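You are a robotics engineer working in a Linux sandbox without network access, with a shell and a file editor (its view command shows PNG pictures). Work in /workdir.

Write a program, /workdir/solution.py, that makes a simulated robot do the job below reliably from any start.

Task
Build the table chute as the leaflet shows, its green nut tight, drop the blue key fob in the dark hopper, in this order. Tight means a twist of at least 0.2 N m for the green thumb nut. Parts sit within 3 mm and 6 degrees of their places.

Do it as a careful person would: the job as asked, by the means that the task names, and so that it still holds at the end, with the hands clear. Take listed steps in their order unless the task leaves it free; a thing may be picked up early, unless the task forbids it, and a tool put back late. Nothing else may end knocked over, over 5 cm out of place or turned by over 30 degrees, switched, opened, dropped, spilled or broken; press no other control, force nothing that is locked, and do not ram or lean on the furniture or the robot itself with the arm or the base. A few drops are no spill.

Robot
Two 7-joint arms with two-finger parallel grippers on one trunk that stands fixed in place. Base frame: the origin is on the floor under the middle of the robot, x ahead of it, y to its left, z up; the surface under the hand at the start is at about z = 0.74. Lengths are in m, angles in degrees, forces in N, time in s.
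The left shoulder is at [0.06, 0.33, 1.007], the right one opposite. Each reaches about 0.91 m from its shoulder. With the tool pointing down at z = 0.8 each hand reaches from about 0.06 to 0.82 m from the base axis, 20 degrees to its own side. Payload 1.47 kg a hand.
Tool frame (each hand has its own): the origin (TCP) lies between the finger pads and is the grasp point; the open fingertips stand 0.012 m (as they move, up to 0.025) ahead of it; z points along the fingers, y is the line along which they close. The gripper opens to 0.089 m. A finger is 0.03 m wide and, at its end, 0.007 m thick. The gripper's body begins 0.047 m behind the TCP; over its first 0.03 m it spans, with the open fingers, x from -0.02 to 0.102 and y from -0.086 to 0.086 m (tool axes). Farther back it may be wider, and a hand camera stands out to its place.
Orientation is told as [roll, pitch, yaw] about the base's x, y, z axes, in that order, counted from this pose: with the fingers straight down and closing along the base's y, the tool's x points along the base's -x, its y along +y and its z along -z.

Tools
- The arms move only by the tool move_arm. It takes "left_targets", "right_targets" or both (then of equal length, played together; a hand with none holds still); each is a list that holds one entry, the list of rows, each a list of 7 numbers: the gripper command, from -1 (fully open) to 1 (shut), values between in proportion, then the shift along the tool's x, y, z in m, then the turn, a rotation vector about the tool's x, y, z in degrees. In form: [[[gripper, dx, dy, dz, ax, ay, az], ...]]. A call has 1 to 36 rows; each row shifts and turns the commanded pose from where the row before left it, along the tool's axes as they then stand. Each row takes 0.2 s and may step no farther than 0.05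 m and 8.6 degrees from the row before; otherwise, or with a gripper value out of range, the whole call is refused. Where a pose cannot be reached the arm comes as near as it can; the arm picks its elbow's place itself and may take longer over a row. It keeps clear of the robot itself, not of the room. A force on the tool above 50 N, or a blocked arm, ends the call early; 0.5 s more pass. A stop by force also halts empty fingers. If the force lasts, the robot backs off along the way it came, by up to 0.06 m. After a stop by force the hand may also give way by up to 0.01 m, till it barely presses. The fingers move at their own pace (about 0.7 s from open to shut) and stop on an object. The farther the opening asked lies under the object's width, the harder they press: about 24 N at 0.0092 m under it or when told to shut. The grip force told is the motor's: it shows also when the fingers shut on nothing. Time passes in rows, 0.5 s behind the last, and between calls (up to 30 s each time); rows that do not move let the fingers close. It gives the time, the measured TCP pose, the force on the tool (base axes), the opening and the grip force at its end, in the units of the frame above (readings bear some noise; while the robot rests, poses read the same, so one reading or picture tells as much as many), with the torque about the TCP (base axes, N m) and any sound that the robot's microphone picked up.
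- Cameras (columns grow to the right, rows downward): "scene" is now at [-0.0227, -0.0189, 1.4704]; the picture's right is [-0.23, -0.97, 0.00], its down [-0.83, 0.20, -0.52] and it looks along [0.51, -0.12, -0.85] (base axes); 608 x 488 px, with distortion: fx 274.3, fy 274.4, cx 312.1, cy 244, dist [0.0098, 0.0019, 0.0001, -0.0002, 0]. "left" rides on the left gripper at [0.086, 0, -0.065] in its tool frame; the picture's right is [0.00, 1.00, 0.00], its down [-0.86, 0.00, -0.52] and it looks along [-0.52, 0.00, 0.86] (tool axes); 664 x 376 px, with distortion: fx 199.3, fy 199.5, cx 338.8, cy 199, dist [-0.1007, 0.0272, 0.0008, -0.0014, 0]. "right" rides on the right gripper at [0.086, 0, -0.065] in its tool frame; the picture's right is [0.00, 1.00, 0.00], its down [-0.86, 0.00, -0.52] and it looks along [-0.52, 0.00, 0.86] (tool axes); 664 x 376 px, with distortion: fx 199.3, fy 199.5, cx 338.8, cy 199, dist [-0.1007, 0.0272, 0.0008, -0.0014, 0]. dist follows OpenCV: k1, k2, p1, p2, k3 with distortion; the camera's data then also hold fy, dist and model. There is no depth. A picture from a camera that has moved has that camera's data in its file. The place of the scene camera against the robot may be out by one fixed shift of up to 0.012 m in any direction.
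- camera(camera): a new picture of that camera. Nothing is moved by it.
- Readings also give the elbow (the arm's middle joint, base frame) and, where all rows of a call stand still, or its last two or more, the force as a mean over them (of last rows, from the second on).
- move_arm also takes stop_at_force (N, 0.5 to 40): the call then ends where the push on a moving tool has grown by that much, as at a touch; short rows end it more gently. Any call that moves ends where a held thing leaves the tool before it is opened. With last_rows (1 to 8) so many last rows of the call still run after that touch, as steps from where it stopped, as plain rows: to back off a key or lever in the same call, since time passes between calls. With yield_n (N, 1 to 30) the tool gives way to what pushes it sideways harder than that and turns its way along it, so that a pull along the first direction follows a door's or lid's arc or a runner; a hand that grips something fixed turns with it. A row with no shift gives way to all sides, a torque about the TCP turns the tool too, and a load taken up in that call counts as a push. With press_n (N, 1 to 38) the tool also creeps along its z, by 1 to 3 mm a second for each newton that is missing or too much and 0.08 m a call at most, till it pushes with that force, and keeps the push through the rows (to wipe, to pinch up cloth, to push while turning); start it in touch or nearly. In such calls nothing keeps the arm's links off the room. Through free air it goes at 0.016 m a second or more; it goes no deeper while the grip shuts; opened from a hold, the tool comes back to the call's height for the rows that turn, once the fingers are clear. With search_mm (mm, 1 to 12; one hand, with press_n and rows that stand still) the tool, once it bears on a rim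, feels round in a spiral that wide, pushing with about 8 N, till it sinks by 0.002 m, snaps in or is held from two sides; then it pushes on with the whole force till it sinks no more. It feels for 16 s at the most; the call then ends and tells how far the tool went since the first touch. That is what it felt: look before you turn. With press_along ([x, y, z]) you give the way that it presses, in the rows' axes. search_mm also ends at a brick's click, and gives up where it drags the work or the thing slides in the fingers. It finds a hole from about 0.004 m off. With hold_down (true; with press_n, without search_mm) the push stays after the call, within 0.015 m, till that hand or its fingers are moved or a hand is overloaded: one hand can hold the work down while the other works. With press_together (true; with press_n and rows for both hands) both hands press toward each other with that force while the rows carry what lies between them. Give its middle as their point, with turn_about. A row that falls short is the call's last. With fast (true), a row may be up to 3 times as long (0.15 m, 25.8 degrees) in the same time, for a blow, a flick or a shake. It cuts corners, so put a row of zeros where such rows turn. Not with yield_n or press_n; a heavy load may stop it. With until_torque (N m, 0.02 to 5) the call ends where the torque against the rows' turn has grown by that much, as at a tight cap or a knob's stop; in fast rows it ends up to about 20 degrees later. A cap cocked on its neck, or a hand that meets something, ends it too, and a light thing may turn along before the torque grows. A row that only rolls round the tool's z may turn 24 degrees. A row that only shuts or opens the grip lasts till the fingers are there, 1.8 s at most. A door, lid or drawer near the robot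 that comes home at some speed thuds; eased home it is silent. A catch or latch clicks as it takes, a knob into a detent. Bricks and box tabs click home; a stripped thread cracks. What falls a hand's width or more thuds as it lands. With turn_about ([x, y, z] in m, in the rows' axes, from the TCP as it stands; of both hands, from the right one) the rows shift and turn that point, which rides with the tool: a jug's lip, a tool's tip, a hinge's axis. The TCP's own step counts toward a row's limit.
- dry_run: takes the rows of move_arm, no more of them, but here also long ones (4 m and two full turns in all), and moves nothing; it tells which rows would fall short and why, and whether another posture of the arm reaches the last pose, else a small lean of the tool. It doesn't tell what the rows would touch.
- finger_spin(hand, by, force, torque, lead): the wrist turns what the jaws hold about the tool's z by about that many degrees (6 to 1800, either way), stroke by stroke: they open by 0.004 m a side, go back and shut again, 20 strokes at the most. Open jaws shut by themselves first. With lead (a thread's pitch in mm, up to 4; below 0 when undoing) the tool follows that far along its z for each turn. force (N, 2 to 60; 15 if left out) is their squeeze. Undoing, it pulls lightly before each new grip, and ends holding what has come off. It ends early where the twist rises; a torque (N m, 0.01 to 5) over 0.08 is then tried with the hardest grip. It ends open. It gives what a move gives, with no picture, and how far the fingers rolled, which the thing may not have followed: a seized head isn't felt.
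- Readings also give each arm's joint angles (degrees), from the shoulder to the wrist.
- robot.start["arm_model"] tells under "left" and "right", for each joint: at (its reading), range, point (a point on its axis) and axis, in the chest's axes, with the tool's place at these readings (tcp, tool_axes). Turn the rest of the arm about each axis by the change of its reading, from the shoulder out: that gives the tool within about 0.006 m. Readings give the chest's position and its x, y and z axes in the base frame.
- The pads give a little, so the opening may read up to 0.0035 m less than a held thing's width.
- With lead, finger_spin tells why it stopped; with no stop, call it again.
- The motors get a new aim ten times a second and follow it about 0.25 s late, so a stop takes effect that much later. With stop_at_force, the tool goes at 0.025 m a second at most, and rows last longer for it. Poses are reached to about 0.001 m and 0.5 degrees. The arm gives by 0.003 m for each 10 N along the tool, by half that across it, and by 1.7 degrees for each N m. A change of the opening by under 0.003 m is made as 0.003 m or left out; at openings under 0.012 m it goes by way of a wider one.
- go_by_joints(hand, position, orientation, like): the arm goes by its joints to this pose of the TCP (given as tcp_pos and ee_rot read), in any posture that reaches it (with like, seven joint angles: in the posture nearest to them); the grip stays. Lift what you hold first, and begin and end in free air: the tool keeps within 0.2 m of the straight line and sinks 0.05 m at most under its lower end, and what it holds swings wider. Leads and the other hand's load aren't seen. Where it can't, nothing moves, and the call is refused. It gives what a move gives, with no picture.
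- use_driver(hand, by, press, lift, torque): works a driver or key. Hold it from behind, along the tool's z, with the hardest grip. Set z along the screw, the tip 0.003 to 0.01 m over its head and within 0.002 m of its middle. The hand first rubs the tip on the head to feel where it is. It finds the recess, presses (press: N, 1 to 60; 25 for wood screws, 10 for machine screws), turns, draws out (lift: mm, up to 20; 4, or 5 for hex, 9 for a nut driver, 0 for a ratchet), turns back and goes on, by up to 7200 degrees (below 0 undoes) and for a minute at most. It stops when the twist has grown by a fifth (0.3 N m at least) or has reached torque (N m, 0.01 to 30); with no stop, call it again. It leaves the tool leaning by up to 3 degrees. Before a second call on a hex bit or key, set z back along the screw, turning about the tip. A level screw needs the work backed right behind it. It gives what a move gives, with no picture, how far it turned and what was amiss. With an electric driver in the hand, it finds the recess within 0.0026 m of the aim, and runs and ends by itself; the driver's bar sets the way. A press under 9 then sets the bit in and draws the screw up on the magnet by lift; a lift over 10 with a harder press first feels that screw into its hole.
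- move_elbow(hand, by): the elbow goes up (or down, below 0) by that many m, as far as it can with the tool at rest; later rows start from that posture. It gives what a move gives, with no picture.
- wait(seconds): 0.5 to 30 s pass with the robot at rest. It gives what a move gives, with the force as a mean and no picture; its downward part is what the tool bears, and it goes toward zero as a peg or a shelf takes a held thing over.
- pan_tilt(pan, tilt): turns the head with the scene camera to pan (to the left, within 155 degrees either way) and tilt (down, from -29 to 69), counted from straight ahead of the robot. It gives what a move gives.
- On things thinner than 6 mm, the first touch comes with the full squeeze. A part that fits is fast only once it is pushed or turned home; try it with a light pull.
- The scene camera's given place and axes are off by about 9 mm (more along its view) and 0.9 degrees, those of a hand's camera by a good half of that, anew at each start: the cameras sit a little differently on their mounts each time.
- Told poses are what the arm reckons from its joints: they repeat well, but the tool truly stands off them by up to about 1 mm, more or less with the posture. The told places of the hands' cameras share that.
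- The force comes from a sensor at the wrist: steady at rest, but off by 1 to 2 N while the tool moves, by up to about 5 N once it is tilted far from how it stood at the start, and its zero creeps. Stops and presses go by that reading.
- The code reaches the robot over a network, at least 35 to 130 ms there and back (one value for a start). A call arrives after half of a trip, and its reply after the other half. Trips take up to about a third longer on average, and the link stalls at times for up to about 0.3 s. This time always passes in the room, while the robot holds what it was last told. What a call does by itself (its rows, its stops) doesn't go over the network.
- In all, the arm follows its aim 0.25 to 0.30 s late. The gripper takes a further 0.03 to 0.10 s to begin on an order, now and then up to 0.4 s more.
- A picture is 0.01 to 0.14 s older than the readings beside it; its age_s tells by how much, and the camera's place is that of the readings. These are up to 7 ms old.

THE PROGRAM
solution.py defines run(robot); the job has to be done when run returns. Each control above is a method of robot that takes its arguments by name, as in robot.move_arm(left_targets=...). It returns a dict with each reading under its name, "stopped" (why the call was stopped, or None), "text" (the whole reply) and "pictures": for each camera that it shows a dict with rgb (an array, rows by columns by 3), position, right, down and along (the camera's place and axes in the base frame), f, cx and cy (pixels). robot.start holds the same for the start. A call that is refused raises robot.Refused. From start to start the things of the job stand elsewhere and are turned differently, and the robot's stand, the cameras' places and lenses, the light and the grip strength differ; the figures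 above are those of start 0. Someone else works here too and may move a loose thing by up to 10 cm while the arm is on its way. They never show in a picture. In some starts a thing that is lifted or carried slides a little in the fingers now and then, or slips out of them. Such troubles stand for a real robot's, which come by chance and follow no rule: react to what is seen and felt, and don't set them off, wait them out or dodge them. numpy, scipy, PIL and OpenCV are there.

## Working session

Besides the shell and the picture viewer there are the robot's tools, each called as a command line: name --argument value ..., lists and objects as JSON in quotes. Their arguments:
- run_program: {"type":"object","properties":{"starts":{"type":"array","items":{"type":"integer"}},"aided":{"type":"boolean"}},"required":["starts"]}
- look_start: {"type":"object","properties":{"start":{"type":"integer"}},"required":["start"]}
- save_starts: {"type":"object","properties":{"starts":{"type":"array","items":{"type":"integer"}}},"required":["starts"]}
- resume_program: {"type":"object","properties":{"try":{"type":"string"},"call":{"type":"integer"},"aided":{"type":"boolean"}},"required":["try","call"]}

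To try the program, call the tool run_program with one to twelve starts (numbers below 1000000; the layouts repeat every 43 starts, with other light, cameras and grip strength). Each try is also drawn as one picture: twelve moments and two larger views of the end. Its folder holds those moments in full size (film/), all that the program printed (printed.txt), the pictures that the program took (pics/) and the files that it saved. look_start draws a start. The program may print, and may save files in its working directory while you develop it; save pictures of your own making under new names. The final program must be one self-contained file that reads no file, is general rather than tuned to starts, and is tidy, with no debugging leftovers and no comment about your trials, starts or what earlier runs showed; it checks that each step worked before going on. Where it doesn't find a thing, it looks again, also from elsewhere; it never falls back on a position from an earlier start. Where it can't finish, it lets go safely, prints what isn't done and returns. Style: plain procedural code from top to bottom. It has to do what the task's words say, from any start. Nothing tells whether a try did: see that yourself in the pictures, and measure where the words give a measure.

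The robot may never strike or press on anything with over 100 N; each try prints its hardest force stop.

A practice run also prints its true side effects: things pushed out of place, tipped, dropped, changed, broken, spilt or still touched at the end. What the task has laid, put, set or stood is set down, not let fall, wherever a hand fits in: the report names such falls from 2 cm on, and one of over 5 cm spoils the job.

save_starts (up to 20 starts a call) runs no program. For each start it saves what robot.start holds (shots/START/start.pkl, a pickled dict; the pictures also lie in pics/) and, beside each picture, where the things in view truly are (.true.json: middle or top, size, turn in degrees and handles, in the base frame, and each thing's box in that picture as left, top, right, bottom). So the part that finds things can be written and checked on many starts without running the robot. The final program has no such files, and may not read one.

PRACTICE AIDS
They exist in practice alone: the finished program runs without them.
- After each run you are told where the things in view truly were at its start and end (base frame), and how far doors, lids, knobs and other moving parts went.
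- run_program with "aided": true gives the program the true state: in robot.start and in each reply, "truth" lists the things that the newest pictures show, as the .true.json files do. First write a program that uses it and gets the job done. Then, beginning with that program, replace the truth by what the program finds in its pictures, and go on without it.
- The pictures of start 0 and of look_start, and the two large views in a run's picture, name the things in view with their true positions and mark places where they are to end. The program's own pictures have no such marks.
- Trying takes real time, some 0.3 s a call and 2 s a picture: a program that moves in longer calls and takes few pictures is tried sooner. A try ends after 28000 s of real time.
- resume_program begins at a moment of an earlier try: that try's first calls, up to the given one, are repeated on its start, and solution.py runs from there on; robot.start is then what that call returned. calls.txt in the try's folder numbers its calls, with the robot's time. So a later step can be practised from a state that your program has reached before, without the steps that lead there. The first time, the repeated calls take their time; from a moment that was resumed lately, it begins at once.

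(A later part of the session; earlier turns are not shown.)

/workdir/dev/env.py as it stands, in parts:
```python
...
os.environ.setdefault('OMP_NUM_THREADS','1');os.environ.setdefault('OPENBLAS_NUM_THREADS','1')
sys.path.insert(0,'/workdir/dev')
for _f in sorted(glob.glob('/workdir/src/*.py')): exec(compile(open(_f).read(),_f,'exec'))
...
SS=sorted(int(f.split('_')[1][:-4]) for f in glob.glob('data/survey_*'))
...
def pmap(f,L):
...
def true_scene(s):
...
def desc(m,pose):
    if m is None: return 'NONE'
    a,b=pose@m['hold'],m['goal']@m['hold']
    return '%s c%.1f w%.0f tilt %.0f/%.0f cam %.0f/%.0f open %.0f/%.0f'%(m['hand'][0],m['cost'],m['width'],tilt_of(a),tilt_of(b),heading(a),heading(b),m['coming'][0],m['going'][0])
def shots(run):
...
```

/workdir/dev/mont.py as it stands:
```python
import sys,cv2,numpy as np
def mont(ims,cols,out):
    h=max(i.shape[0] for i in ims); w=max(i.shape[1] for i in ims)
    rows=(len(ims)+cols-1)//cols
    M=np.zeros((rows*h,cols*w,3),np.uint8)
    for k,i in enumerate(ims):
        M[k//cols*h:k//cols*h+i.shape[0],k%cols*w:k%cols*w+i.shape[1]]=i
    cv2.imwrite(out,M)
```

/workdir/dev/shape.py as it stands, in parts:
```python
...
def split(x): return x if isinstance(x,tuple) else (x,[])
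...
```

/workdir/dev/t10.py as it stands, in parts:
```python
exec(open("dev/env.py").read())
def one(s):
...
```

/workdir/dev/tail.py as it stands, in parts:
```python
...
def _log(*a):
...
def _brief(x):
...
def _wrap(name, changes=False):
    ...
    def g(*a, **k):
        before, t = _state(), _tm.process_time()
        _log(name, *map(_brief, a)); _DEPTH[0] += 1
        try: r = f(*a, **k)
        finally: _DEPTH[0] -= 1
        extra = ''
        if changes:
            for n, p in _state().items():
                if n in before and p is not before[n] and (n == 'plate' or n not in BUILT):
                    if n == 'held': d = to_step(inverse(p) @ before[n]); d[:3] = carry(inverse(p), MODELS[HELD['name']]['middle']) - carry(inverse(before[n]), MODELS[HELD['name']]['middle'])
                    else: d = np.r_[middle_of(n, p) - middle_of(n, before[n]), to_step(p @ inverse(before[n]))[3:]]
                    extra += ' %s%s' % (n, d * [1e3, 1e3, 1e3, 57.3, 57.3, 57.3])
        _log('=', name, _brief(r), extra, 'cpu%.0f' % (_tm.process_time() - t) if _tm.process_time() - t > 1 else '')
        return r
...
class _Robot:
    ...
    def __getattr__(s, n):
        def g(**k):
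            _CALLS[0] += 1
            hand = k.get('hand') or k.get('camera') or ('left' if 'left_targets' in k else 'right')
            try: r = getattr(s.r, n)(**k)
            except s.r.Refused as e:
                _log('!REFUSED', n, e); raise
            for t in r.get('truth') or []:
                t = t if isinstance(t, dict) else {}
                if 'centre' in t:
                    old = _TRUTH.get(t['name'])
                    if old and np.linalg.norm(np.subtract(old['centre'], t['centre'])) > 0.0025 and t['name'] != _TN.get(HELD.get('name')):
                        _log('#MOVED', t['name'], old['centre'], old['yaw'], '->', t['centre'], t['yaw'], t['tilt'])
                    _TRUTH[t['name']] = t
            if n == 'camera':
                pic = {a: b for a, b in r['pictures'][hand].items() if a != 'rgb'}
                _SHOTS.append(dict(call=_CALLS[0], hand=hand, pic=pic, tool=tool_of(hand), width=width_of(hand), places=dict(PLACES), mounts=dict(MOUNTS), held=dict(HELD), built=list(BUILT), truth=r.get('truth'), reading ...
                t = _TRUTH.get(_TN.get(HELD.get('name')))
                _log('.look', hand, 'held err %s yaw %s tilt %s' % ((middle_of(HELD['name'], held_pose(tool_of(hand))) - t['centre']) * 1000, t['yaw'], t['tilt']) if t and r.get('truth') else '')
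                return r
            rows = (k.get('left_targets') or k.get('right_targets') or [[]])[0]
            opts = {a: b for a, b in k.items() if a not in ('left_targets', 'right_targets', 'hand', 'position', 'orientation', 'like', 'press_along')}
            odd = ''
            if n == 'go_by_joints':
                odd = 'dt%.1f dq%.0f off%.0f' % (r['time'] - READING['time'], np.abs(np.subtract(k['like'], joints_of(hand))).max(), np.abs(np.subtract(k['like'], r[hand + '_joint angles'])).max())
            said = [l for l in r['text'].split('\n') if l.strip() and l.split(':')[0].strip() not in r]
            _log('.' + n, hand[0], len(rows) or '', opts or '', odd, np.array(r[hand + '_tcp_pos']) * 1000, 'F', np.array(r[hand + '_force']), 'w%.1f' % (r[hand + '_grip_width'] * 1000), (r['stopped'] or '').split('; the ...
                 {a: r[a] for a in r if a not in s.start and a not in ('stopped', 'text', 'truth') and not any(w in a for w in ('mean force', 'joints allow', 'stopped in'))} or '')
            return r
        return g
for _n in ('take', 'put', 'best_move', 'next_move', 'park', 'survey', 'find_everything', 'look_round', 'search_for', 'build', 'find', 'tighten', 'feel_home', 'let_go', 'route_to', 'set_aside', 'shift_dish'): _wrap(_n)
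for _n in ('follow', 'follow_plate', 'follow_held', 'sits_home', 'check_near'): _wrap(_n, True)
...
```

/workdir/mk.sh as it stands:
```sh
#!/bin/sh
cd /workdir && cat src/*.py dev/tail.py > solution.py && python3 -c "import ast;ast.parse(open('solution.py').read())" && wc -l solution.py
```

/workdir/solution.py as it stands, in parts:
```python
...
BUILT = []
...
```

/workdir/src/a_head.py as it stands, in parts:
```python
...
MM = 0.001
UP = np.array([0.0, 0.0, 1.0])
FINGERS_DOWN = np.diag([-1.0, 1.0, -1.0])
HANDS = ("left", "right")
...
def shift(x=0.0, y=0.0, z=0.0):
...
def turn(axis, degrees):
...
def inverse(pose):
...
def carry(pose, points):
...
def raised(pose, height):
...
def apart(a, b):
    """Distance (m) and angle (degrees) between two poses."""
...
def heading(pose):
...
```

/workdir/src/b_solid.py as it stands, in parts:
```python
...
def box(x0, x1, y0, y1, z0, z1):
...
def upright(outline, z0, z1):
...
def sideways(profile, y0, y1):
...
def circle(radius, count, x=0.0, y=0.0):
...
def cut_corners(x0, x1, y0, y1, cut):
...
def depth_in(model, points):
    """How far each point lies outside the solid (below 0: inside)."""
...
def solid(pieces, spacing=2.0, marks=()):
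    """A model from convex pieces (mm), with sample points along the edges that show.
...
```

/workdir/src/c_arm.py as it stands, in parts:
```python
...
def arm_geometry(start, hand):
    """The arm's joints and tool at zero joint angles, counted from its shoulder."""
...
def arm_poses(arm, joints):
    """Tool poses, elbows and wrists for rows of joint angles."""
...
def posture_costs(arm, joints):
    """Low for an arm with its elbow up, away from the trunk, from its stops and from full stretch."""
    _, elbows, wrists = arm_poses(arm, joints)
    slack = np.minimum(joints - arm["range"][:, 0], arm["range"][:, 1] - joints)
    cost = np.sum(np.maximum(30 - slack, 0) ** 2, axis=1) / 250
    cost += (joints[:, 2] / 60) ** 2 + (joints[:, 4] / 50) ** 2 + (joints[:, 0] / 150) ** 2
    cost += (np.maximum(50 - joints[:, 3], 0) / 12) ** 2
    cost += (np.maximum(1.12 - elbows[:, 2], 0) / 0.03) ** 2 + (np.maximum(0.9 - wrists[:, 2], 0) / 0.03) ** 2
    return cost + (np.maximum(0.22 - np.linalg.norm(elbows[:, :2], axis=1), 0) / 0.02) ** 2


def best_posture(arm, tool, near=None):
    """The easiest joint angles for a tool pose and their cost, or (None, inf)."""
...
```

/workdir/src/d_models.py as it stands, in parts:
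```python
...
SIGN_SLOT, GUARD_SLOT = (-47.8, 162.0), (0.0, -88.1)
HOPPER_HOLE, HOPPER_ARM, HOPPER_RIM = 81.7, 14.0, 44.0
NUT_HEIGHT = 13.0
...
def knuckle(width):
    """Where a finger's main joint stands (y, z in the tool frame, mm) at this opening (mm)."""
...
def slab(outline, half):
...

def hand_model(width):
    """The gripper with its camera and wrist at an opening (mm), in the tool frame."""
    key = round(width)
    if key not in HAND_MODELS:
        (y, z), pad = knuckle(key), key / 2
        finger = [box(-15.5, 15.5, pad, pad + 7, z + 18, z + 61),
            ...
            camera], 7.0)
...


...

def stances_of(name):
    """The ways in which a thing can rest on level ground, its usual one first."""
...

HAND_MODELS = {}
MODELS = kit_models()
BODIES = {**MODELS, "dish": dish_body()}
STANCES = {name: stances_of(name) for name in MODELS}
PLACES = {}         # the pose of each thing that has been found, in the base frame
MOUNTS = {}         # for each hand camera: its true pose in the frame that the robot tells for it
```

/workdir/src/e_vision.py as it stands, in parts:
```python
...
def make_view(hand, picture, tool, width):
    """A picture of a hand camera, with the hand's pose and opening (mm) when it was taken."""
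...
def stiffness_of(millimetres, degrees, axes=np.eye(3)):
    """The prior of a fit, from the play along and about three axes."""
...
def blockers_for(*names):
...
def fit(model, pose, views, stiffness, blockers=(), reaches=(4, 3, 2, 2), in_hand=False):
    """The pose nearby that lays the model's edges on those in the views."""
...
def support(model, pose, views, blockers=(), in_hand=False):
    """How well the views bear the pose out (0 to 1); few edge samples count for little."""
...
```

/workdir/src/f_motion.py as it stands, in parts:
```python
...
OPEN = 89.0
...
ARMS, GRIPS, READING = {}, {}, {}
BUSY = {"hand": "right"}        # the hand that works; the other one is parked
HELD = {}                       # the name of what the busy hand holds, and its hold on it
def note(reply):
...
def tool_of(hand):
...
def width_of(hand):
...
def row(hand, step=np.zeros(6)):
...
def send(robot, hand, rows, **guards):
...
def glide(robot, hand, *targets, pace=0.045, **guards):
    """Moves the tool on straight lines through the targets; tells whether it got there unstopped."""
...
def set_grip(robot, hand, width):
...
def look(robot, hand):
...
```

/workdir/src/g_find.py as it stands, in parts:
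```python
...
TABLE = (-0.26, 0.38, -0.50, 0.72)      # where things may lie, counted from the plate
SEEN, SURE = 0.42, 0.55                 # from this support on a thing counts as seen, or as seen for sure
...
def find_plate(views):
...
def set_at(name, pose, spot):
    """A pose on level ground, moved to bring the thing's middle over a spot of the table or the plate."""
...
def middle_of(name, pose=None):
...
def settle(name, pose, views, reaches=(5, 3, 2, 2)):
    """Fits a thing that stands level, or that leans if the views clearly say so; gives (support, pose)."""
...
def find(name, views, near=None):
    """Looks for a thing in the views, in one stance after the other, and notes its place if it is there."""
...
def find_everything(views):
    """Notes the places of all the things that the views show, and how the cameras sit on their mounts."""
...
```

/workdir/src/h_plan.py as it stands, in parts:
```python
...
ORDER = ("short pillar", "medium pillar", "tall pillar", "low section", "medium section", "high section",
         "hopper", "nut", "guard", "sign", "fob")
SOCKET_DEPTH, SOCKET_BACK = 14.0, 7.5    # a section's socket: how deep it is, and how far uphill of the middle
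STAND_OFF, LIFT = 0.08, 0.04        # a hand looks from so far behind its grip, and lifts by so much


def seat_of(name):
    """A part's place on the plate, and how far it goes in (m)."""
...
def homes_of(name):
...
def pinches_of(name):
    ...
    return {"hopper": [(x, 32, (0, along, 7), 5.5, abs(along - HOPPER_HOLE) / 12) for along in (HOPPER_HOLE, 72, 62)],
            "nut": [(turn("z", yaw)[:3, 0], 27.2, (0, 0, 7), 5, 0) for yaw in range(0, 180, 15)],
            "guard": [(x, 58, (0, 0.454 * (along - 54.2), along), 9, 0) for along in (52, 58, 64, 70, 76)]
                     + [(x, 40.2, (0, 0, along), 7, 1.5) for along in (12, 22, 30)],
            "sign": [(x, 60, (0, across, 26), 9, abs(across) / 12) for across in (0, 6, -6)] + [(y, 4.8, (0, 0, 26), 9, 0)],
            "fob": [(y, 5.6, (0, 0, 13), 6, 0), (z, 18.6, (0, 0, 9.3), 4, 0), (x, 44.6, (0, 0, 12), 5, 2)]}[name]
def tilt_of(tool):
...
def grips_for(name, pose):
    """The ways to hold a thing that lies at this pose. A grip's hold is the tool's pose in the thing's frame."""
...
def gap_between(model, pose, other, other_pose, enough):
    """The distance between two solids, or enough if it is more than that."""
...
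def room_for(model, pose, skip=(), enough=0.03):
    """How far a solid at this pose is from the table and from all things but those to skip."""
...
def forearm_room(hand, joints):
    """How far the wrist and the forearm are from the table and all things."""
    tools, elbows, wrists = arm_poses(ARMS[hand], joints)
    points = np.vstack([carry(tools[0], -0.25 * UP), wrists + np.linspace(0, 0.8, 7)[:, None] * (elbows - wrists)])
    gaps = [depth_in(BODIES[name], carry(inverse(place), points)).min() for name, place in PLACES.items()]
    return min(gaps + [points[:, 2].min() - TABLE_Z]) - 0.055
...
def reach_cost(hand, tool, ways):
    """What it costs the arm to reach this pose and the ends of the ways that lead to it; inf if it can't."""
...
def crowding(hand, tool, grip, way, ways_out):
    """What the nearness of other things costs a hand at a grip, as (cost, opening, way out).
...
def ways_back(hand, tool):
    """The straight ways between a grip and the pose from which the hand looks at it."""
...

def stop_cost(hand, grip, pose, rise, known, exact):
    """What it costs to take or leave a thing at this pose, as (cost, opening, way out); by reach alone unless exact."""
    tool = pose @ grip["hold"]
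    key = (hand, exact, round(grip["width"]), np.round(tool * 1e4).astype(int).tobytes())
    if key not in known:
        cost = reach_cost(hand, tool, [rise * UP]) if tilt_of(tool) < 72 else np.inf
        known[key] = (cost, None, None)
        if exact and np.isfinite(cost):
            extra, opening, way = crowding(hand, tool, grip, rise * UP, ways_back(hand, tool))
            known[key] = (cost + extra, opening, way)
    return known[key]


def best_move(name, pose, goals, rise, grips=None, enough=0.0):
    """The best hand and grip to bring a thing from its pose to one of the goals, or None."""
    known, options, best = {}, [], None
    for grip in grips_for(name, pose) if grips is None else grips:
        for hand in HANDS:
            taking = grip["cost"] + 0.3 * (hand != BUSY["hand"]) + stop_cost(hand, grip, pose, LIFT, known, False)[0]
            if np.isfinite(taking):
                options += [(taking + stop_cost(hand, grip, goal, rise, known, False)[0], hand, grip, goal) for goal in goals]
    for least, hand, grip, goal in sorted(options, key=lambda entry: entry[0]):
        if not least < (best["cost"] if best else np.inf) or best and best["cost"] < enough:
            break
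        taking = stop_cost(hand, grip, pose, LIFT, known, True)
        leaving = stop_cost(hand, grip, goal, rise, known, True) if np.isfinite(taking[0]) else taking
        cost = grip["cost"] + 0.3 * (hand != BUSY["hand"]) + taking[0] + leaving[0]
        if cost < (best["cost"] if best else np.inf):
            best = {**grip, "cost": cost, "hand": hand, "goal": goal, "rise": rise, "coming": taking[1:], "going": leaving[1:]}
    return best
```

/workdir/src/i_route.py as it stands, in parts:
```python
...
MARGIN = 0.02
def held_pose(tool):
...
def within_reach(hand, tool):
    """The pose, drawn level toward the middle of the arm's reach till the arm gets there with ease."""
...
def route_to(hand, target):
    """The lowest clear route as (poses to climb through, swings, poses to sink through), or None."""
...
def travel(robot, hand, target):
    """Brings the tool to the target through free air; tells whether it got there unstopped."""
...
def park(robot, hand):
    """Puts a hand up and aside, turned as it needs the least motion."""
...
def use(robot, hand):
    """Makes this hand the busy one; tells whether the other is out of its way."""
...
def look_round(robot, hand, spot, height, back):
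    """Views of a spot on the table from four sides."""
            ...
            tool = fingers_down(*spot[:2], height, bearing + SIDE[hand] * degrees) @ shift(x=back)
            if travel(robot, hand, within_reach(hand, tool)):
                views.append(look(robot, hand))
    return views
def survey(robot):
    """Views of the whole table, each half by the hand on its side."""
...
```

```bash
cd /workdir && python3 - <<'E'
def edit(p,*pairs):
    s=open(p).read()
    for a,b in pairs:
        assert a in s,(p,a)
        s=s.replace(a,b)
    open(p,'w').write(s)
open('dev/ed.py','w').write('''def edit(p,*pairs):
    s=open(p).read()
    for a,b in pairs:
        assert a in s,(p,a)
        s=s.replace(a,b)
    open(p,'w').write(s)
def cut(p,a,b,new=''):
    s=open(p).read();i=s.index(a);j=s.index(b,i+1) if b else len(s)
    open(p,'w').write(s[:i]+new+s[j:])
''')
exec(open('dev/ed.py').read())
edit('src/c_arm.py',("    cost += (np.maximum(50 - joints[:, 3], 0) / 12) ** 2\n","    cost += (np.maximum(50 - joints[:, 3], 0) / 12) ** 2 + (np.maximum(10 - joints[:, 5], 0) / 15) ** 2\n"))
cut('src/d_models.py','def hand_model','def stances_of','''def hand_model(width, fingers_only=False):
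    """The gripper with its camera and wrist at an opening (mm), in the tool frame."""
    key = (round(width), fingers_only)
    if key not in HAND_MODELS:
        (y, z), pad = knuckle(key[0]), key[0] / 2
        finger = [box(-15.5, 15.5, pad, pad + 7, z + 18, z + 61),
                  slab([(pad + 3, z + 10), (y + 8, z - 7), (y + 8, z + 5), (pad + 11, z + 52), (pad + 3, z + 52)], 8),
                  slab([(y + 8, z), (y - 8, z), (28, -90), (38, -98), (y / 2 + 33, z / 2 - 52)], 9),
                  slab([(y - 8, z + 21), (y - 22, z + 17), (14, -72), (27, -80), (y + 6, z)], 15.5)]
        body = np.vstack([upright(cut_corners(-20, 20, -47, 47, 8), -47, -60),
                          upright(cut_corners(-26, 26, -53, 53, 12), -80, -85), upright(circle(39, 8), -135, -150)])
        rest = [body, upright(circle(44, 8), -150, -290), sideways([(30, -125), (36, -133), (100, -85), (94, -77)], -7, 7),
                sideways([(98, -60), (76, -73), (88, -94), (111, -81)], -16, 16)]
        HAND_MODELS[key] = solid(finger + [piece * (1, -1, 1) for piece in finger] + ([] if fingers_only else rest), 7.0)
    return HAND_MODELS[key]


''')
edit('src/d_models.py',('MOUNTS = {} ','BUILT = []          # the parts that are home\nMOUNTS = {} '),('= 81.7, 14.0, 44.0','= 81.7, 14.0, 44.0'))
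edit('src/h_plan.py',
('''    tools, elbows, wrists = arm_poses(ARMS[hand], joints)
    points = np.vstack([carry(tools[0], -0.25 * UP), wrists + np.linspace(0, 0.8, 7)[:, None] * (elbows - wrists)])
''','''    _, elbows, wrists = arm_poses(ARMS[hand], joints)
    points = wrists + np.linspace(0, 0.8, 7)[:, None] * (elbows - wrists)
'''),
('for across in (0, 6, -6)]','for across in (0, 6, -6, 10, -10)]'),
)
cut('src/h_plan.py','def stop_cost',None,'''def stop_cost(hand, grip, pose, rise, known, exact):
    """What it costs to take or leave a thing at this pose, as (cost, opening, way out); by reach alone unless exact."""
    tool = pose @ grip["hold"]
    if tilt_of(tool) > 72:
        return np.inf, None, None
    key = (hand, exact, round(grip["width"]), np.round(tool * 1e4).astype(int).tobytes())
    if key not in known:
        cost = reach_cost(hand, tool, [rise * UP])
        known[key] = (cost, None, None)
        if exact and np.isfinite(cost):
            extra, opening, way = crowding(hand, tool, grip, rise * UP, ways_back(hand, tool))
            known[key] = (cost + extra, opening, way)
    return known[key]


def about_stud(degrees):
    """The motion of the nut when it is screwed down by so many degrees."""
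    stud = PLACES["plate"] @ seat_of("nut")[0]
    return stud @ shift(z=-PITCH * degrees / 360) @ turn("z", -degrees) @ inverse(stud)


def stroke_from(hand, tool):
    """How far (degrees) the hand can screw the nut down from this pose without letting go."""
    joints = best_posture(ARMS[hand], tool)[0]
    for degrees in range(0, 180, 15):
        turned = about_stud(degrees + 15) @ tool
        posture, cost = best_posture(ARMS[hand], turned, joints)
        if (cost > 7 or np.abs(posture - joints).max() > 30 or forearm_room(hand, posture) < 0.005
                or room_for(hand_model(NUT_OPENING), turned, ["nut"]) < 0.003):
            return degrees
        joints = posture
    return 180


def best_goal(hand, grip, goals, known, limit=np.inf, onward=None):
    """The best of the goals, each a (pose, rise), for a thing in this grip, if it costs less than the limit."""
    best = None
    options = [(stop_cost(hand, grip, goal, rise, known, False)[0], k) for k, (goal, rise) in enumerate(goals)]
    for least, k in sorted(options):
        if not least < limit:
            break
        goal, rise = goals[k]
        cost, *going = stop_cost(hand, grip, goal, rise, known, True)
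        if cost < limit and onward:
            cost += onward(hand, grip, goal)
        if cost < limit:
            best, limit = {**grip, "cost": cost, "hand": hand, "goal": goal, "rise": rise, "going": going}, cost
    return best


def best_move(name, pose, goals, known, onward=None, enough=0.0):
    """The best hand and grip to bring a thing from its pose to one of the goals, or None.

    Onward tells what is still to pay from a goal on. The search ends early at a cost that is low enough.
    """
    best, limit = None, np.inf
    starts = [(grip["cost"] + 0.3 * (hand != BUSY["hand"]), hand, grip) for grip in grips_for(name, pose) for hand in HANDS]
    starts = [(cost + stop_cost(hand, grip, pose, LIFT, known, False)[0], cost, hand, grip) for cost, hand, grip in starts]
    for least, cost, hand, grip in sorted(starts, key=lambda entry: entry[0]):
        if not least < limit or limit < enough:
            break
        taking, *coming = stop_cost(hand, grip, pose, LIFT, known, True)
        move = best_goal(hand, grip, goals, known, limit - cost - taking, onward) if cost + taking < limit else None
        if move:
            limit = cost + taking + move["cost"]
            best = {**move, "cost": limit, "coming": coming}
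    return best


# ---------------------------------------------------------------- choosing the next move

EASY = 8.0      # a move that costs less needs no search for a better way


def move_home(name, pose, known, enough=0.0):
    """The best move that brings a part from this pose straight to its place, or None."""
    strokes = {}

    def screwing(hand, grip, goal):
        key = (hand, np.round(goal @ grip["hold"] * 1e4).astype(int).tobytes())
        if key not in strokes:
            strokes[key] = stroke_from(hand, goal @ grip["hold"])
        return 180 / strokes[key] if strokes[key] >= 30 else np.inf

    goals = [(home, seat_of(name)[1] + HOVER) for home in homes_of(name)]
    move = best_move(name, pose, goals, known, screwing if name == "nut" else None, enough)
    return move and {**move, "home": True}


def rests_for(name, stances):
    """Goals on the table in these stances: a few free spots that are handy for both arms, turned all ways."""
    radius = MODELS[name]["radius"]
    spots = carry(PLACES["plate"], np.mgrid[radius - 0.215:0.2:0.02, -0.38:0.62:0.02, 0:1].reshape(3, -1).T)
    room = np.min([depth_in(BODIES[other], carry(inverse(place), spots + height * UP))
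                   for other, place in PLACES.items() if other != name for height in (0.004, 0.03)], axis=0) - radius
    merit = np.minimum(room, 0.06) - 0.2 * np.maximum(np.linalg.norm(spots[:, :2] - (0.44, 0), axis=1) - 0.1, 0)
    merit[room < 0.012] = -np.inf
    goals = []
    for _ in range(3):
        if np.isfinite(merit.max()):
            spot = spots[np.argmax(merit)]
            merit[np.linalg.norm(spots - spot, axis=1) < 0.13] = -np.inf
            goals += [(set_at(name, turn("z", yaw) @ stance, spot), 0.02) for stance in stances for yaw in range(0, 360, 45)]
    return goals


def move_by_table(name, known, onward_needed=True):
    """The best move to a rest on the table from which the part can go home, or at least stands better."""
    costs, usual = {}, STANCES[name][0][2, :3]

    def onward(hand, grip, goal):
        if goal.tobytes() not in costs:
            move = move_home(name, goal, known, EASY / 2)
            turned_up = goal[2, :3] @ usual - PLACES[name][2, :3] @ usual
            costs[goal.tobytes()] = move["cost"] if move else 40 - 5 * turned_up if turned_up > 0.3 else np.inf
        return 3 + costs[goal.tobytes()]

    level = STANCES[name][:2 if name == "guard" else None]
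    for stances in (level[:1], level[1:]):
        move = best_move(name, PLACES[name], rests_for(name, stances), known, onward if onward_needed else None, 1.5 * EASY)
        if move:
            return {**move, "home": False}
    return None


def in_the_way(name, cost):
    """The loose thing without which a part could go home for much less than this cost, or None."""
    places = [middle_of(name), middle_of(name, homes_of(name)[0])]
    loose = [other for other in ORDER + ("dish",) if other in PLACES and other not in BUILT + [name]]
    gaps = {other: min(np.linalg.norm((middle_of(other) - place)[:2]) for place in places) for other in loose}
    for other in sorted((other for other in loose if gaps[other] < 0.16), key=gaps.get):
        place = PLACES.pop(other)
        move = move_home(name, PLACES[name], {}, EASY) or move_by_table(name, {})
        PLACES[other] = place
        if move and move["cost"] + 5 < cost:
            return other
    return None


''')
edit('src/h_plan.py',('''STAND_OFF, LIFT = 0.08, 0.04        # a hand looks from so far behind its grip, and lifts by so much
''','''STAND_OFF, LIFT = 0.08, 0.04        # a hand looks from so far behind its grip, and lifts by so much
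HOVER = 0.012                       # a held part is looked at so high over the mouth of its seat
PITCH, NUT_OPENING = 0.001, 38.0
'''))
E
cat > src/j_work.py <<'E'
# ---------------------------------------------------------------- keeping track of things

def follow(name, view):
    """Fits a known thing anew in one view; tells whether it is still about there."""
    backing, pose = settle(name, PLACES[name], [view])
    if backing > SEEN:
        PLACES[name] = pose
    return backing > SEEN


def search_for(robot, name):
    """Looks for a thing from four sides of where it last was, then over the whole table."""
    if name in PLACES:
        near = middle_of(name)
        hand = min(HANDS, key=lambda hand: np.linalg.norm(ARMS[hand]["shoulder"] - near))
        if find(name, look_round(robot, hand, near, 0.98, 0.07), near):
            return True
    return find(name, survey(robot))


def follow_held(view):
    """Fits the held thing in the hand: where it was gripped, unless the view clearly says that it has slid."""
    model, tool = MODELS[HELD["name"]], view["tool"]
    fingers = [(hand_model(view["width"], True), tool)]
    firm, sliding = (stiffness_of((6, 1, play), (0.03, 2 * play, 0.03), tool[:3, :3]) for play in (0.1, 5))
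    pose = fit(model, held_pose(tool), [view], firm, fingers, (4, 3, 2, 2), True)
    results = [(support(model, pose, [view], fingers, True) + 0.06, pose)]
    for x, z, angle in np.mgrid[-0.006:0.007:0.006, -0.006:0.013:0.006, -12:13:12].reshape(3, -1).T:
        start = tool @ shift(x, 0, z + 0.015) @ turn("y", angle) @ shift(z=-0.015) @ inverse(HELD["hold"])
        pose = fit(model, start, [view], sliding, fingers, (7, 5, 3, 2), True)
        results.append((support(model, pose, [view], fingers, True), pose))
    backing, pose = max(results, key=lambda entry: entry[0])
    if backing > 0.3:
        HELD["hold"] = inverse(pose) @ tool
    return backing, results[0][0] - 0.06


def plate_offset(view):
    """The shift by which this view sees the plate off its place; it makes up for the arm's and the camera's errors."""
    model, place = MODELS["plate"], PLACES["plate"]
    blockers = blockers_for("plate") + [(MODELS[HELD["name"]], held_pose(view["tool"]))]
    pose = fit(model, place, [view], stiffness_of((1, 1, 0.01), (0.005, 0.005, 0.005)), blockers)
    return pose @ inverse(place)


def sits_home(name, view):
    backing, pose = settle(name, PLACES[name], [view], (4, 3, 2))
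    return backing, np.linalg.norm(middle_of(name, pose) - middle_of(name)), apart(pose, PLACES[name])[1]


# ---------------------------------------------------------------- taking and putting

def still_held(robot, move):
    """Whether the fingers, shut anew, stand on the thing. If they don't, it has fallen somewhere under the hand."""
    hand = move["hand"]
    set_grip(robot, hand, 0)
    if abs(width_of(hand) - move["width"]) < min(4, 0.6 * move["width"]):
        return True
    if HELD:
        PLACES[move["name"]] = set_at(move["name"], STANCES[move["name"]][0], tool_of(hand)[:3, 3])
        HELD.clear()
    return False


def let_go(robot, hand, opening, way):
    set_grip(robot, hand, opening)
    glide(robot, hand, shift(*way) @ tool_of(hand), stop_at_force=8)


def take(robot, move):
    """Comes to a thing with two looks, grips it and lifts it. Tells "held", "lost" or that it needs a new plan."""
    name, hand, (opening, way) = move["name"], move["hand"], move["coming"]
    planned = PLACES[name]
    if not use(robot, hand):
        return "again"
    set_grip(robot, hand, opening)
    if not travel(robot, hand, shift(*way) @ planned @ move["hold"]):
        return "again"
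    for share in (0.5, 0):
        if not follow(name, look(robot, hand)):
            return "lost"
        if np.linalg.norm(middle_of(name) - middle_of(name, planned)) > 0.005 or apart(planned, PLACES[name])[1] > 7:
            return "again"
        tool = PLACES[name] @ move["hold"]
        if not glide(robot, hand, shift(*way * (share + 0.4)) @ tool, shift(*way * share) @ tool, stop_at_force=5):
            let_go(robot, hand, opening, way * 0.7)
            return "lost"
    if not still_held(robot, move):
        let_go(robot, hand, opening, way)
        return "lost"
    HELD.update(name=name, hold=move["hold"])
    del PLACES[name]
    glide(robot, hand, raised(tool, LIFT), stop_at_force=15)
    return "held" if still_held(robot, move) else "lost"


def height_over(hand, goal):
    return middle_of(HELD["name"], held_pose(tool_of(hand)))[2] - middle_of(HELD["name"], goal)[2]


def press_down(robot, hand, newtons, **guards):
    send(robot, hand, [row(hand)] * 5, press_n=newtons, press_along=(-tool_of(hand)[2, :3]).tolist(), **guards)


def feel_home(robot, hand, goal, depth, reach):
    """Lowers the held part till it touches and feels round for its seat if it stands on the rim; tells if it is in."""
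    tool = goal @ HELD["hold"]
    glide(robot, hand, raised(tool, depth + 0.005), raised(tool, -0.005), pace=0.004, stop_at_force=4)
    if height_over(hand, goal) > 0.003:
        press_down(robot, hand, 12, search_mm=reach)
    if height_over(hand, goal) < depth - 0.005:
        press_down(robot, hand, 14)
    return abs(height_over(hand, goal)) < 0.003


def twist_of(hand):
    return READING[hand + "_moment"][2]


def tighten(robot, move):
    """Screws the nut down from the stud's tip, stroke by stroke; tells whether it is home and tight."""
    hand, turned = move["hand"], 0
    stroke = stroke_from(hand, move["goal"] @ move["hold"])
    start = tool_of(hand)
    for _ in range(int(3600 / stroke)):
        poses = [about_stud(degrees) @ start for degrees in np.arange(7.5, stroke + 1, 7.5)]
        free = glide(robot, hand, *poses, until_torque=0.3)
        if not free:
            robot.wait(seconds=0.5)
            return True
        turned += stroke
        start = raised(start, -PITCH * stroke / 360)
        set_grip(robot, hand, NUT_OPENING)
        glide(robot, hand, *poses[::-1], start)
        set_grip(robot, hand, 0)
    return False


def put(robot, move):
    """Carries the held thing to its goal, seats it or sets it down, and lets go; tells how that went."""
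    name, hand = move["name"], move["hand"]
    for reach in (4, 6, 8):
        travel(robot, hand, raised(move["goal"], move["rise"]) @ HELD["hold"])
        if not still_held(robot, move):
            return "lost"
        view = look(robot, hand)
        follow_held(view)
        goal = plate_offset(view) @ move["goal"] if move["home"] else move["goal"]
        tool = goal @ HELD["hold"]
        if name == "fob" and move["home"]:
            done = glide(robot, hand, raised(tool, move["rise"] - 0.004), tool, stop_at_force=4)
        elif name == "nut" or not move["home"]:
            glide(robot, hand, raised(tool, move["rise"] - 0.006), raised(tool, -0.008), pace=0.004, stop_at_force=3)
            done = not move["home"] or tighten(robot, move)
        else:
            done = feel_home(robot, hand, goal, seat_of(name)[1], reach)
        if done:
            break
        glide(robot, hand, raised(tool_of(hand), move["rise"] - height_over(hand, goal)), stop_at_force=15)
    else:
        return "stuck"
    PLACES[name] = move["goal"]
    HELD.clear()
    let_go(robot, hand, *move["going"])
    if not move["home"]:
        return "again"
    if name != "fob":
        sits_home(name, look(robot, hand))
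    BUILT.append(name)
    return "home"


def next_move(name):
    known = {}
    move = move_home(name, PLACES[name], known)
    if move is None or move["cost"] > EASY:
        other = move_by_table(name, known)
        if other and (move is None or other["cost"] < move["cost"]):
            move = other
    return move


def build(robot, name):
    """Brings one part home; tells whether that worked."""
    state = "again" if name in PLACES else "lost"
    for _ in range(8):
        if state == "lost" and not search_for(robot, name):
            return False
        move = next_move(name)
        if move is None:
            return False
        state = take(robot, move)
        if state == "held":
            state = put(robot, move)
        if state in ("home", "stuck"):
            return state == "home"
    return False


def run(robot):
    note(robot.start)
    for hand in HANDS:
        ARMS[hand], GRIPS[hand], MOUNTS[hand] = arm_geometry(robot.start, hand), OPEN, np.eye(4)
    views = [make_view(hand, robot.start["pictures"][hand], tool_of(hand), width_of(hand)) for hand in HANDS]
    find_plate(views)
    use(robot, "left")
    find_everything(views + survey(robot))
    for name in ORDER:
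        if not build(robot, name):
            print("Not done:", ", ".join(part for part in ORDER if part not in BUILT))
            break
    park(robot, BUSY["hand"])
E
python3 - <<'E'
import os;os.chdir('/workdir')
exec(open('dev/ed.py').read())
edit('src/i_route.py',
('''            if travel(robot, hand, within_reach(hand, tool)):
''','''            while room_for(hand_model(OPEN), within_reach(hand, tool)) < MARGIN and tool[2, 3] < 1.15:
                tool = raised(tool, 0.03)
            if travel(robot, hand, within_reach(hand, tool)):
'''))
edit('dev/env.py',("m['coming'][0],m['going'][0])","m['coming'][0],m['going'][0])+('' if m.get('home',1) else ' TABLE %s'%m['goal'][:3,3].round(2))"))
edit('dev/tail.py',("'take', 'put', 'best_move', 'next_move', 'park', 'survey', 'find_everything', 'look_round', 'search_for', 'build', 'find', 'tighten', 'feel_home', 'let_go', 'route_to', 'set_aside', 'shift_dish'","'take', 'put', 'next_move', 'park', 'find_everything', 'search_for', 'tighten', 'feel_home', 'set_aside', 'shift_dish', 'in_the_way', 'plate_offset'"),
("""        _log(name, *map(_brief, a)); _DEPTH[0] += 1""","""        if name in ('take', 'put', 'search_for', 'tighten', 'set_aside', 'shift_dish'): _log(name, *map(_brief, a[:2]))
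        _DEPTH[0] += 1"""),
("""        _log('=', name, _brief(r), extra,""","""        if name == 'feel_home': extra = 'seated-aim %s seated-global %s' % ((middle_of(HELD['name'], held_pose(tool_of(a[1]))) - middle_of(HELD['name'], a[2])) * 1000, (middle_of(HELD['name'], held_pose(tool_of(a[1]))) - middle_of(HELD['name'], homes_of(HELD['name'])[0])) * 1000)
        if name == 'follow': extra += ' sup %.2f' % settle(a[0], PLACES[a[0]], [a[1]])[0]
        if name == 'find_everything': extra = 'plate %s %.2f missing %s' % (PLACES['plate'][:2, 3] * 1000, heading(PLACES['plate']), [n for n in _TN if n not in PLACES])
        _log('=', name, _brief(r), extra,"""),
("'F', np.array(r[hand + '_force']),","'F', np.array(r[hand + '_force']), 'M%.2f' % r[hand + '_moment'][2] if HELD.get('name') == 'nut' else '',"),
)
E
cat > dev/r1.py <<'E'
exec(open("dev/env.py").read())
def set_arm(h,q):
    T=arm_poses(ARMS[h],q)[0][0]
    READING[h+'_tcp_pos']=T[:3,3];READING[h+'_ee_rot']=Rotation.from_matrix(T[:3,:3]@FINGERS_DOWN).as_euler('xyz',degrees=True);READING[h+'_joint angles']=q
def go(h,T):
    t=time.time();r=route_to(h,T);set_arm(h,best_posture(ARMS[h],T)[0])
    return 'NOROUTE' if r is None else '%d/%d/%d'%tuple(map(len,r))
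def one(s):
    true_scene(s);o=[str(s)];BUILT.clear()
    for n in ORDER:
      for _ in range(3):
        t=time.time();P=PLACES[n];m=next_move(n);t=time.time()-t
        if m is None: o.append('  '+n+' NONE t%.0f'%t);break
        h=m['hand'];BUSY['hand']=h;READING[h+'_grip_width']=m['coming'][0]*MM
        a=go(h,shift(*m['coming'][1])@P@m['hold'])
        set_arm(h,best_posture(ARMS[h],raised(P@m['hold'],LIFT))[0]);HELD.update(name=n,hold=m['hold']);del PLACES[n];READING[h+'_grip_width']=m['width']*MM
        b=go(h,raised(m['goal'],m['rise'])@m['hold']);HELD.clear();PLACES[n]=m['goal']
        set_arm(h,best_posture(ARMS[h],shift(*m['going'][1])@m['goal']@m['hold'])[0])
        if m['cost']>3.5 or t>5 or '/1/' not in a or '/1/' not in b or not m['home']: o.append('  %s: %s | %s | %s t%.0f %s'%(n,desc(m,P),a,b,t,stroke_from(h,m['goal']@m['hold']) if n=='nut' and m['home'] else ''))
        if m['home']: break
      PLACES[n]=homes_of(n)[0];BUILT.append(n)
    return '\n'.join(o)
pmap(one,[int(a) for a in sys.argv[1:]] or SS)
E
time python3 dev/t10.py
```

```text
0 t48  short 0.68
4 t37  short 0.68
7 t35  short 0.68
9 t34  short 0.76
11 t44 short pillar MISSING; medium section -1,3,1 0; high section 0,3,0 0 short 0.00
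14 t38 medium pillar 1,3,0 -3 short 0.65
17 t35 hopper 0,3,0 0; nut 0,4,0 -62; sign 0,4,0 0; fob 1,3,0 0; print board 1,4,0 0 short 0.70
22 t34  short 0.74
23 t31 nut 1,3,0 137; guard 0,-1,3 179; fob 2,4,0 0 short 0.63
30 t32 guard -3,1,0 -179 short 0.64
32 t32  short 0.66
38 t32  short 0.67
real	3m38.994s
user	7m8.617s
sys	0m1.657s
```

```bash
cd /workdir && time python3 dev/r1.py 0 4 7 9 14 17 22 23 30 32 38
```

```text
0
  nut: r c9.7 w27 tilt 20/20 cam -33/-15 open 47/47 | 0/1/0 | 0/1/1 t24 45
  guard: r c5.8 w58 tilt 23/60 cam 75/90 open 78/78 | 0/1/4 | 2/1/2 t6 
  sign: r c5.0 w60 tilt 10/10 cam 177/-180 open 80/80 | 0/1/0 | 0/1/7 t3 
  fob: r c3.6 w6 tilt 0/0 cam -93/0 open 26/26 | 1/1/0 | 0/1/2 t0 
4
  nut: r c15.1 w27 tilt 0/0 cam 115/-30 open 47/47 TABLE [0.28 0.02 0.74] | 0/1/1 | 1/1/7 t28 
  nut: l c10.0 w27 tilt 20/20 cam -60/-15 open 47/47 | 2/1/1 | 5/1/1 t27 45
  guard: r c5.6 w58 tilt 32/50 cam 6/90 open 78/78 | 5/1/2 | 0/1/2 t2 
  sign: l c4.1 w60 tilt 10/10 cam 178/180 open 80/80 | 0/1/0 | 3/1/3 t4 
7
  short pillar NONE t1
  nut: r c9.7 w27 tilt 20/20 cam 104/-15 open 47/47 | 0/1/0 | 1/1/1 t21 45
  guard: r c5.0 w58 tilt 42/40 cam -144/-90 open 78/78 | 0/1/0 | 2/1/3 t2 
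  sign: r c5.4 w60 tilt 20/20 cam -168/-180 open 80/80 | 0/1/0 | 0/1/7 t4 
9
  nut NONE t11
  guard: r c5.2 w58 tilt 18/60 cam 2/-90 open 78/78 | 1/1/1 | 1/1/2 t3 
  sign: r c13.0 w5 tilt 0/0 cam -84/90 open 25/25 TABLE [0.46 0.14 0.74] | 0/1/0 | 4/1/7 t25 
  sign: l c9.4 w60 tilt 10/10 cam 0/-180 open 80/80 | 2/1/3 | 5/1/7 t26 
  fob: r c6.2 w6 tilt 0/0 cam 96/-0 open 26/26 TABLE [0.47 0.12 0.74] | 0/1/0 | 3/1/5 t2 
14
  short pillar: l c8.0 w20 tilt 50/50 cam -34/-90 open 40/40 | 2/1/3 | 3/1/5 t0 
  hopper NONE t6
  nut NONE t13
  guard: r c5.2 w58 tilt 41/40 cam -54/-90 open 78/78 | 0/1/0 | 1/1/4 t2 
  sign: r c3.5 w60 tilt 10/10 cam 173/180 open 80/80 | 0/1/0 | 0/1/7 t3 
17
  nut NONE t16
  guard: r c5.4 w58 tilt 20/60 cam -33/-90 open 78/78 | 1/1/2 | 2/1/3 t1 
  sign: r c3.9 w60 tilt 10/10 cam 179/180 open 80/80 | 0/1/0 | 0/1/7 t2 
22
  nut NONE t20
  guard: r c12.6 w40 tilt 7/10 cam -2/-90 open 60/60 TABLE [ 0.38 -0.06  0.74] | 2/1/2 | 1/1/2 t108 
  guard: r c4.9 w58 tilt 40/40 cam 90/90 open 78/78 | 4/1/4 | 7/1/4 t5 
  sign: r c4.3 w60 tilt 10/10 cam 166/180 open 80/80 | 0/1/0 | 0/1/7 t2 
23
  nut: r c17.9 w27 tilt 0/0 cam -36/15 open 47/47 TABLE [0.36 0.13 0.74] | 0/1/0 | 4/1/8 t23 
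  nut: l c12.9 w27 tilt 20/20 cam -30/75 open 47/39 | 2/1/4 | 5/1/3 t21 30
  guard NONE t4
  sign: r c3.7 w60 tilt 10/10 cam -165/-180 open 80/80 | 5/1/3 | 0/1/7 t2 
30
  hopper: r c3.9 w32 tilt 30/30 cam 94/180 open 52/52 | 1/1/0 | 0/1/1 t0 
  nut NONE t14
  guard: r c5.2 w58 tilt 42/40 cam -79/90 open 78/78 | 1/1/0 | 1/1/1 t2 
  sign NONE t30
32
  high section: l c14.7 w68 tilt 40/40 cam -44/-135 open 88/88 TABLE [0.48 0.22 0.74] | 2/1/5 | 0/1/1 t8 
  hopper: r c3.9 w32 tilt 30/30 cam 10/-0 open 52/52 | 1/1/0 | 1/1/1 t0 
  nut NONE t13
  guard: r c5.8 w58 tilt 22/60 cam 62/90 open 78/78 | 2/1/5 | 7/1/4 t6 
  sign: r c5.0 w60 tilt 20/20 cam -179/180 open 80/80 | 0/1/0 | 1/1/8 t3 
  fob: r c6.6 w6 tilt 0/0 cam 93/-180 open 26/26 TABLE [ 0.45 -0.01  0.74] | 2/1/1 | 1/1/1 t2 
38
  hopper: r c3.7 w32 tilt 30/30 cam 7/-180 open 52/52 | 1/1/0 | 0/1/2 t0 
  nut NONE t16
  guard NONE t4
  sign: l c4.9 w60 tilt 20/20 cam -177/-180 open 80/80 | 1/1/1 | 4/1/5 t4 
real	5m7.585s
user	10m3.794s
sys	0m0.151s
```

```bash
cd /workdir && python3 - <<'E'
exec(open('dev/ed.py').read())
edit('src/h_plan.py',('0.001, 38.0','0.001, 34.0'),('27.2, (0, 0, 7), 5, 0)','27.2, (0, 0, 8), 3.5, 0)'),('turned, ["nut"]) < 0.003','turned, ["nut"]) < 0.0015'))
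E
cat > dev/p4.py <<'E'
exec(open("dev/env.py").read())
def one(a):
    s,n=a.split(':');s=int(s);n=[k for k in ORDER if k.startswith(n)][0];true_scene(s);BUILT.clear()
    for k in ORDER[:ORDER.index(n)]: PLACES[k]=homes_of(k)[0];BUILT.append(k)
    P=PLACES[n];G=grips_for(n,P);known={};o=['%d %s at %s plate %s grips %d'%(s,n,(inverse(PLACES['plate'])@P)[:3,3].round(3),PLACES['plate'][:2,3].round(2),len(G))]
    near=[(k,round(gap_between(MODELS[n],P,BODIES[k],p,0.06)*1000)) for k,p in PLACES.items() if k!=n];o.append('  near %s'%[x for x in near if x[1]<60])
    for h in HANDS:
        for side,poses,rise in (('take',[P],LIFT),('home',homes_of(n),seat_of(n)[1]+HOVER)):
            R={}
            for g in G[:(30 if n=='nut' else None)]:
                for p in poses:
                    T=p@g['hold']
                    if np.isfinite(stop_cost(h,g,p,rise,known,False)[0]):
                        c=stop_cost(h,g,p,rise,known,True)[0];k=(round(g['width']),int(round(tilt_of(T),-1)))
                        st=stroke_from(h,T) if n=='nut' and side=='home' and np.isfinite(c) else 0
                        R[k]=min(R.get(k,(0,np.inf)),(-st,c))
            o.append('  %s %s '%(h,side)+' '.join('w%d/t%d:%.1f%s'%(*k,v[1],'/%d'%-v[0] if v[0] else '') for k,v in sorted(R.items())))
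    return '\n'.join(o)
pmap(one,sys.argv[1:])
E
time python3 dev/p4.py 7:short 14:hop 0:nut 9:nut 14:nut 32:nut 22:nut 30:sign
```

```text
7 short pillar at [0.07  0.25  0.008] plate [ 0.44 -0.47] grips 120
  near [('plate', 0)]
  left take w20/t0:inf w20/t10:inf w20/t20:inf w20/t30:inf w20/t40:inf w20/t50:inf w20/t60:inf w20/t70:inf
  left home w20/t30:1.0 w20/t40:1.5 w20/t50:2.4 w20/t60:4.0 w20/t70:5.8
  right take w20/t0:inf w20/t10:inf w20/t20:inf w20/t30:inf w20/t40:inf w20/t50:inf w20/t60:inf w20/t70:inf
  right home w20/t0:0.1 w20/t10:0.2 w20/t20:0.4 w20/t30:0.8 w20/t40:1.4 w20/t50:2.1 w20/t60:3.1 w20/t70:4.4
14 hopper at [ 0.    -0.258  0.   ] plate [ 0.64 -0.07] grips 58
  near [('plate', 50), ('guard', 25), ('nut', 29)]
  left take 
  left home w32/t0:inf w32/t10:0.4 w32/t20:0.7 w32/t30:1.3
  right take w32/t0:0.4 w32/t10:0.5 w32/t20:0.8 w32/t30:1.3 w32/t40:1.9 w32/t50:3.2
  right home 
0 nut at [-0.124 -0.344  0.   ] plate [ 0.44 -0.27] grips 120
  near []
  left take 
  left home w27/t0:0.5/180 w27/t10:2.7/180 w27/t20:2.9/90
  right take w27/t0:1.3 w27/t10:0.5 w27/t20:0.8
  right home w27/t0:0.5/180 w27/t10:2.7/180 w27/t20:2.7/150
9 nut at [ 0.101 -0.289 -0.   ] plate [ 0.64 -0.22] grips 120
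  near []
  left take 
  left home w27/t20:2.2/60
  right take w27/t0:0.5 w27/t10:0.5 w27/t20:0.8
  right home w27/t20:2.8/60
14 nut at [ 0.047 -0.379 -0.   ] plate [ 0.64 -0.07] grips 120
  near []
  left take 
  left home w27/t10:1.2/90 w27/t20:2.8/90
  right take w27/t0:0.2 w27/t10:0.5 w27/t20:0.8
  right home 
32 nut at [-0.02  -0.351 -0.   ] plate [ 0.64 -0.17] grips 120
  near []
  left take 
  left home w27/t10:inf w27/t20:1.9/75
  right take w27/t0:0.2 w27/t10:0.5 w27/t20:0.8
  right home 
22 nut at [-0.017 -0.365 -0.   ] plate [ 0.54 -0.22] grips 120
  near []
  left take 
  left home w27/t0:inf w27/t10:1.9/105 w27/t20:2.9/90
  right take w27/t0:0.2 w27/t10:0.5 w27/t20:0.8
  right home w27/t0:inf w27/t10:3.2/135 w27/t20:2.8/90
30 sign at [-0.145 -0.217  0.006] plate [ 0.59 -0.12] grips 172
  near [('print board', 0)]
  left take w5/t20:0.9 w5/t30:1.7 w5/t40:2.3 w5/t50:inf w5/t60:inf w5/t70:inf w60/t30:3.9 w60/t40:4.6 w60/t50:6.6
  left home w5/t0:inf w5/t10:inf w5/t20:inf w5/t30:inf w5/t40:inf w5/t50:inf w5/t60:inf w5/t70:inf w60/t0:inf w60/t10:inf w60/t20:inf w60/t30:inf w60/t40:inf w60/t50:inf w60/t60:inf w60/t70:inf
  right take w5/t0:0.2 w5/t10:0.4 w5/t20:1.1 w5/t30:1.7 w5/t40:2.5 w5/t50:inf w5/t60:inf w5/t70:inf w60/t0:0.5 w60/t10:0.5 w60/t20:0.9 w60/t30:1.3 w60/t40:2.1 w60/t50:3.3 w60/t60:5.1 w60/t70:6.8
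  right home w5/t0:inf w5/t10:inf w5/t20:inf w5/t30:inf w5/t40:inf w5/t50:inf w5/t60:inf w5/t70:inf w60/t0:inf w60/t10:inf w60/t20:inf w60/t30:inf w60/t40:inf w60/t50:inf w60/t60:inf w60/t70:inf
real	0m21.080s
user	0m40.245s
sys	0m0.078s
```

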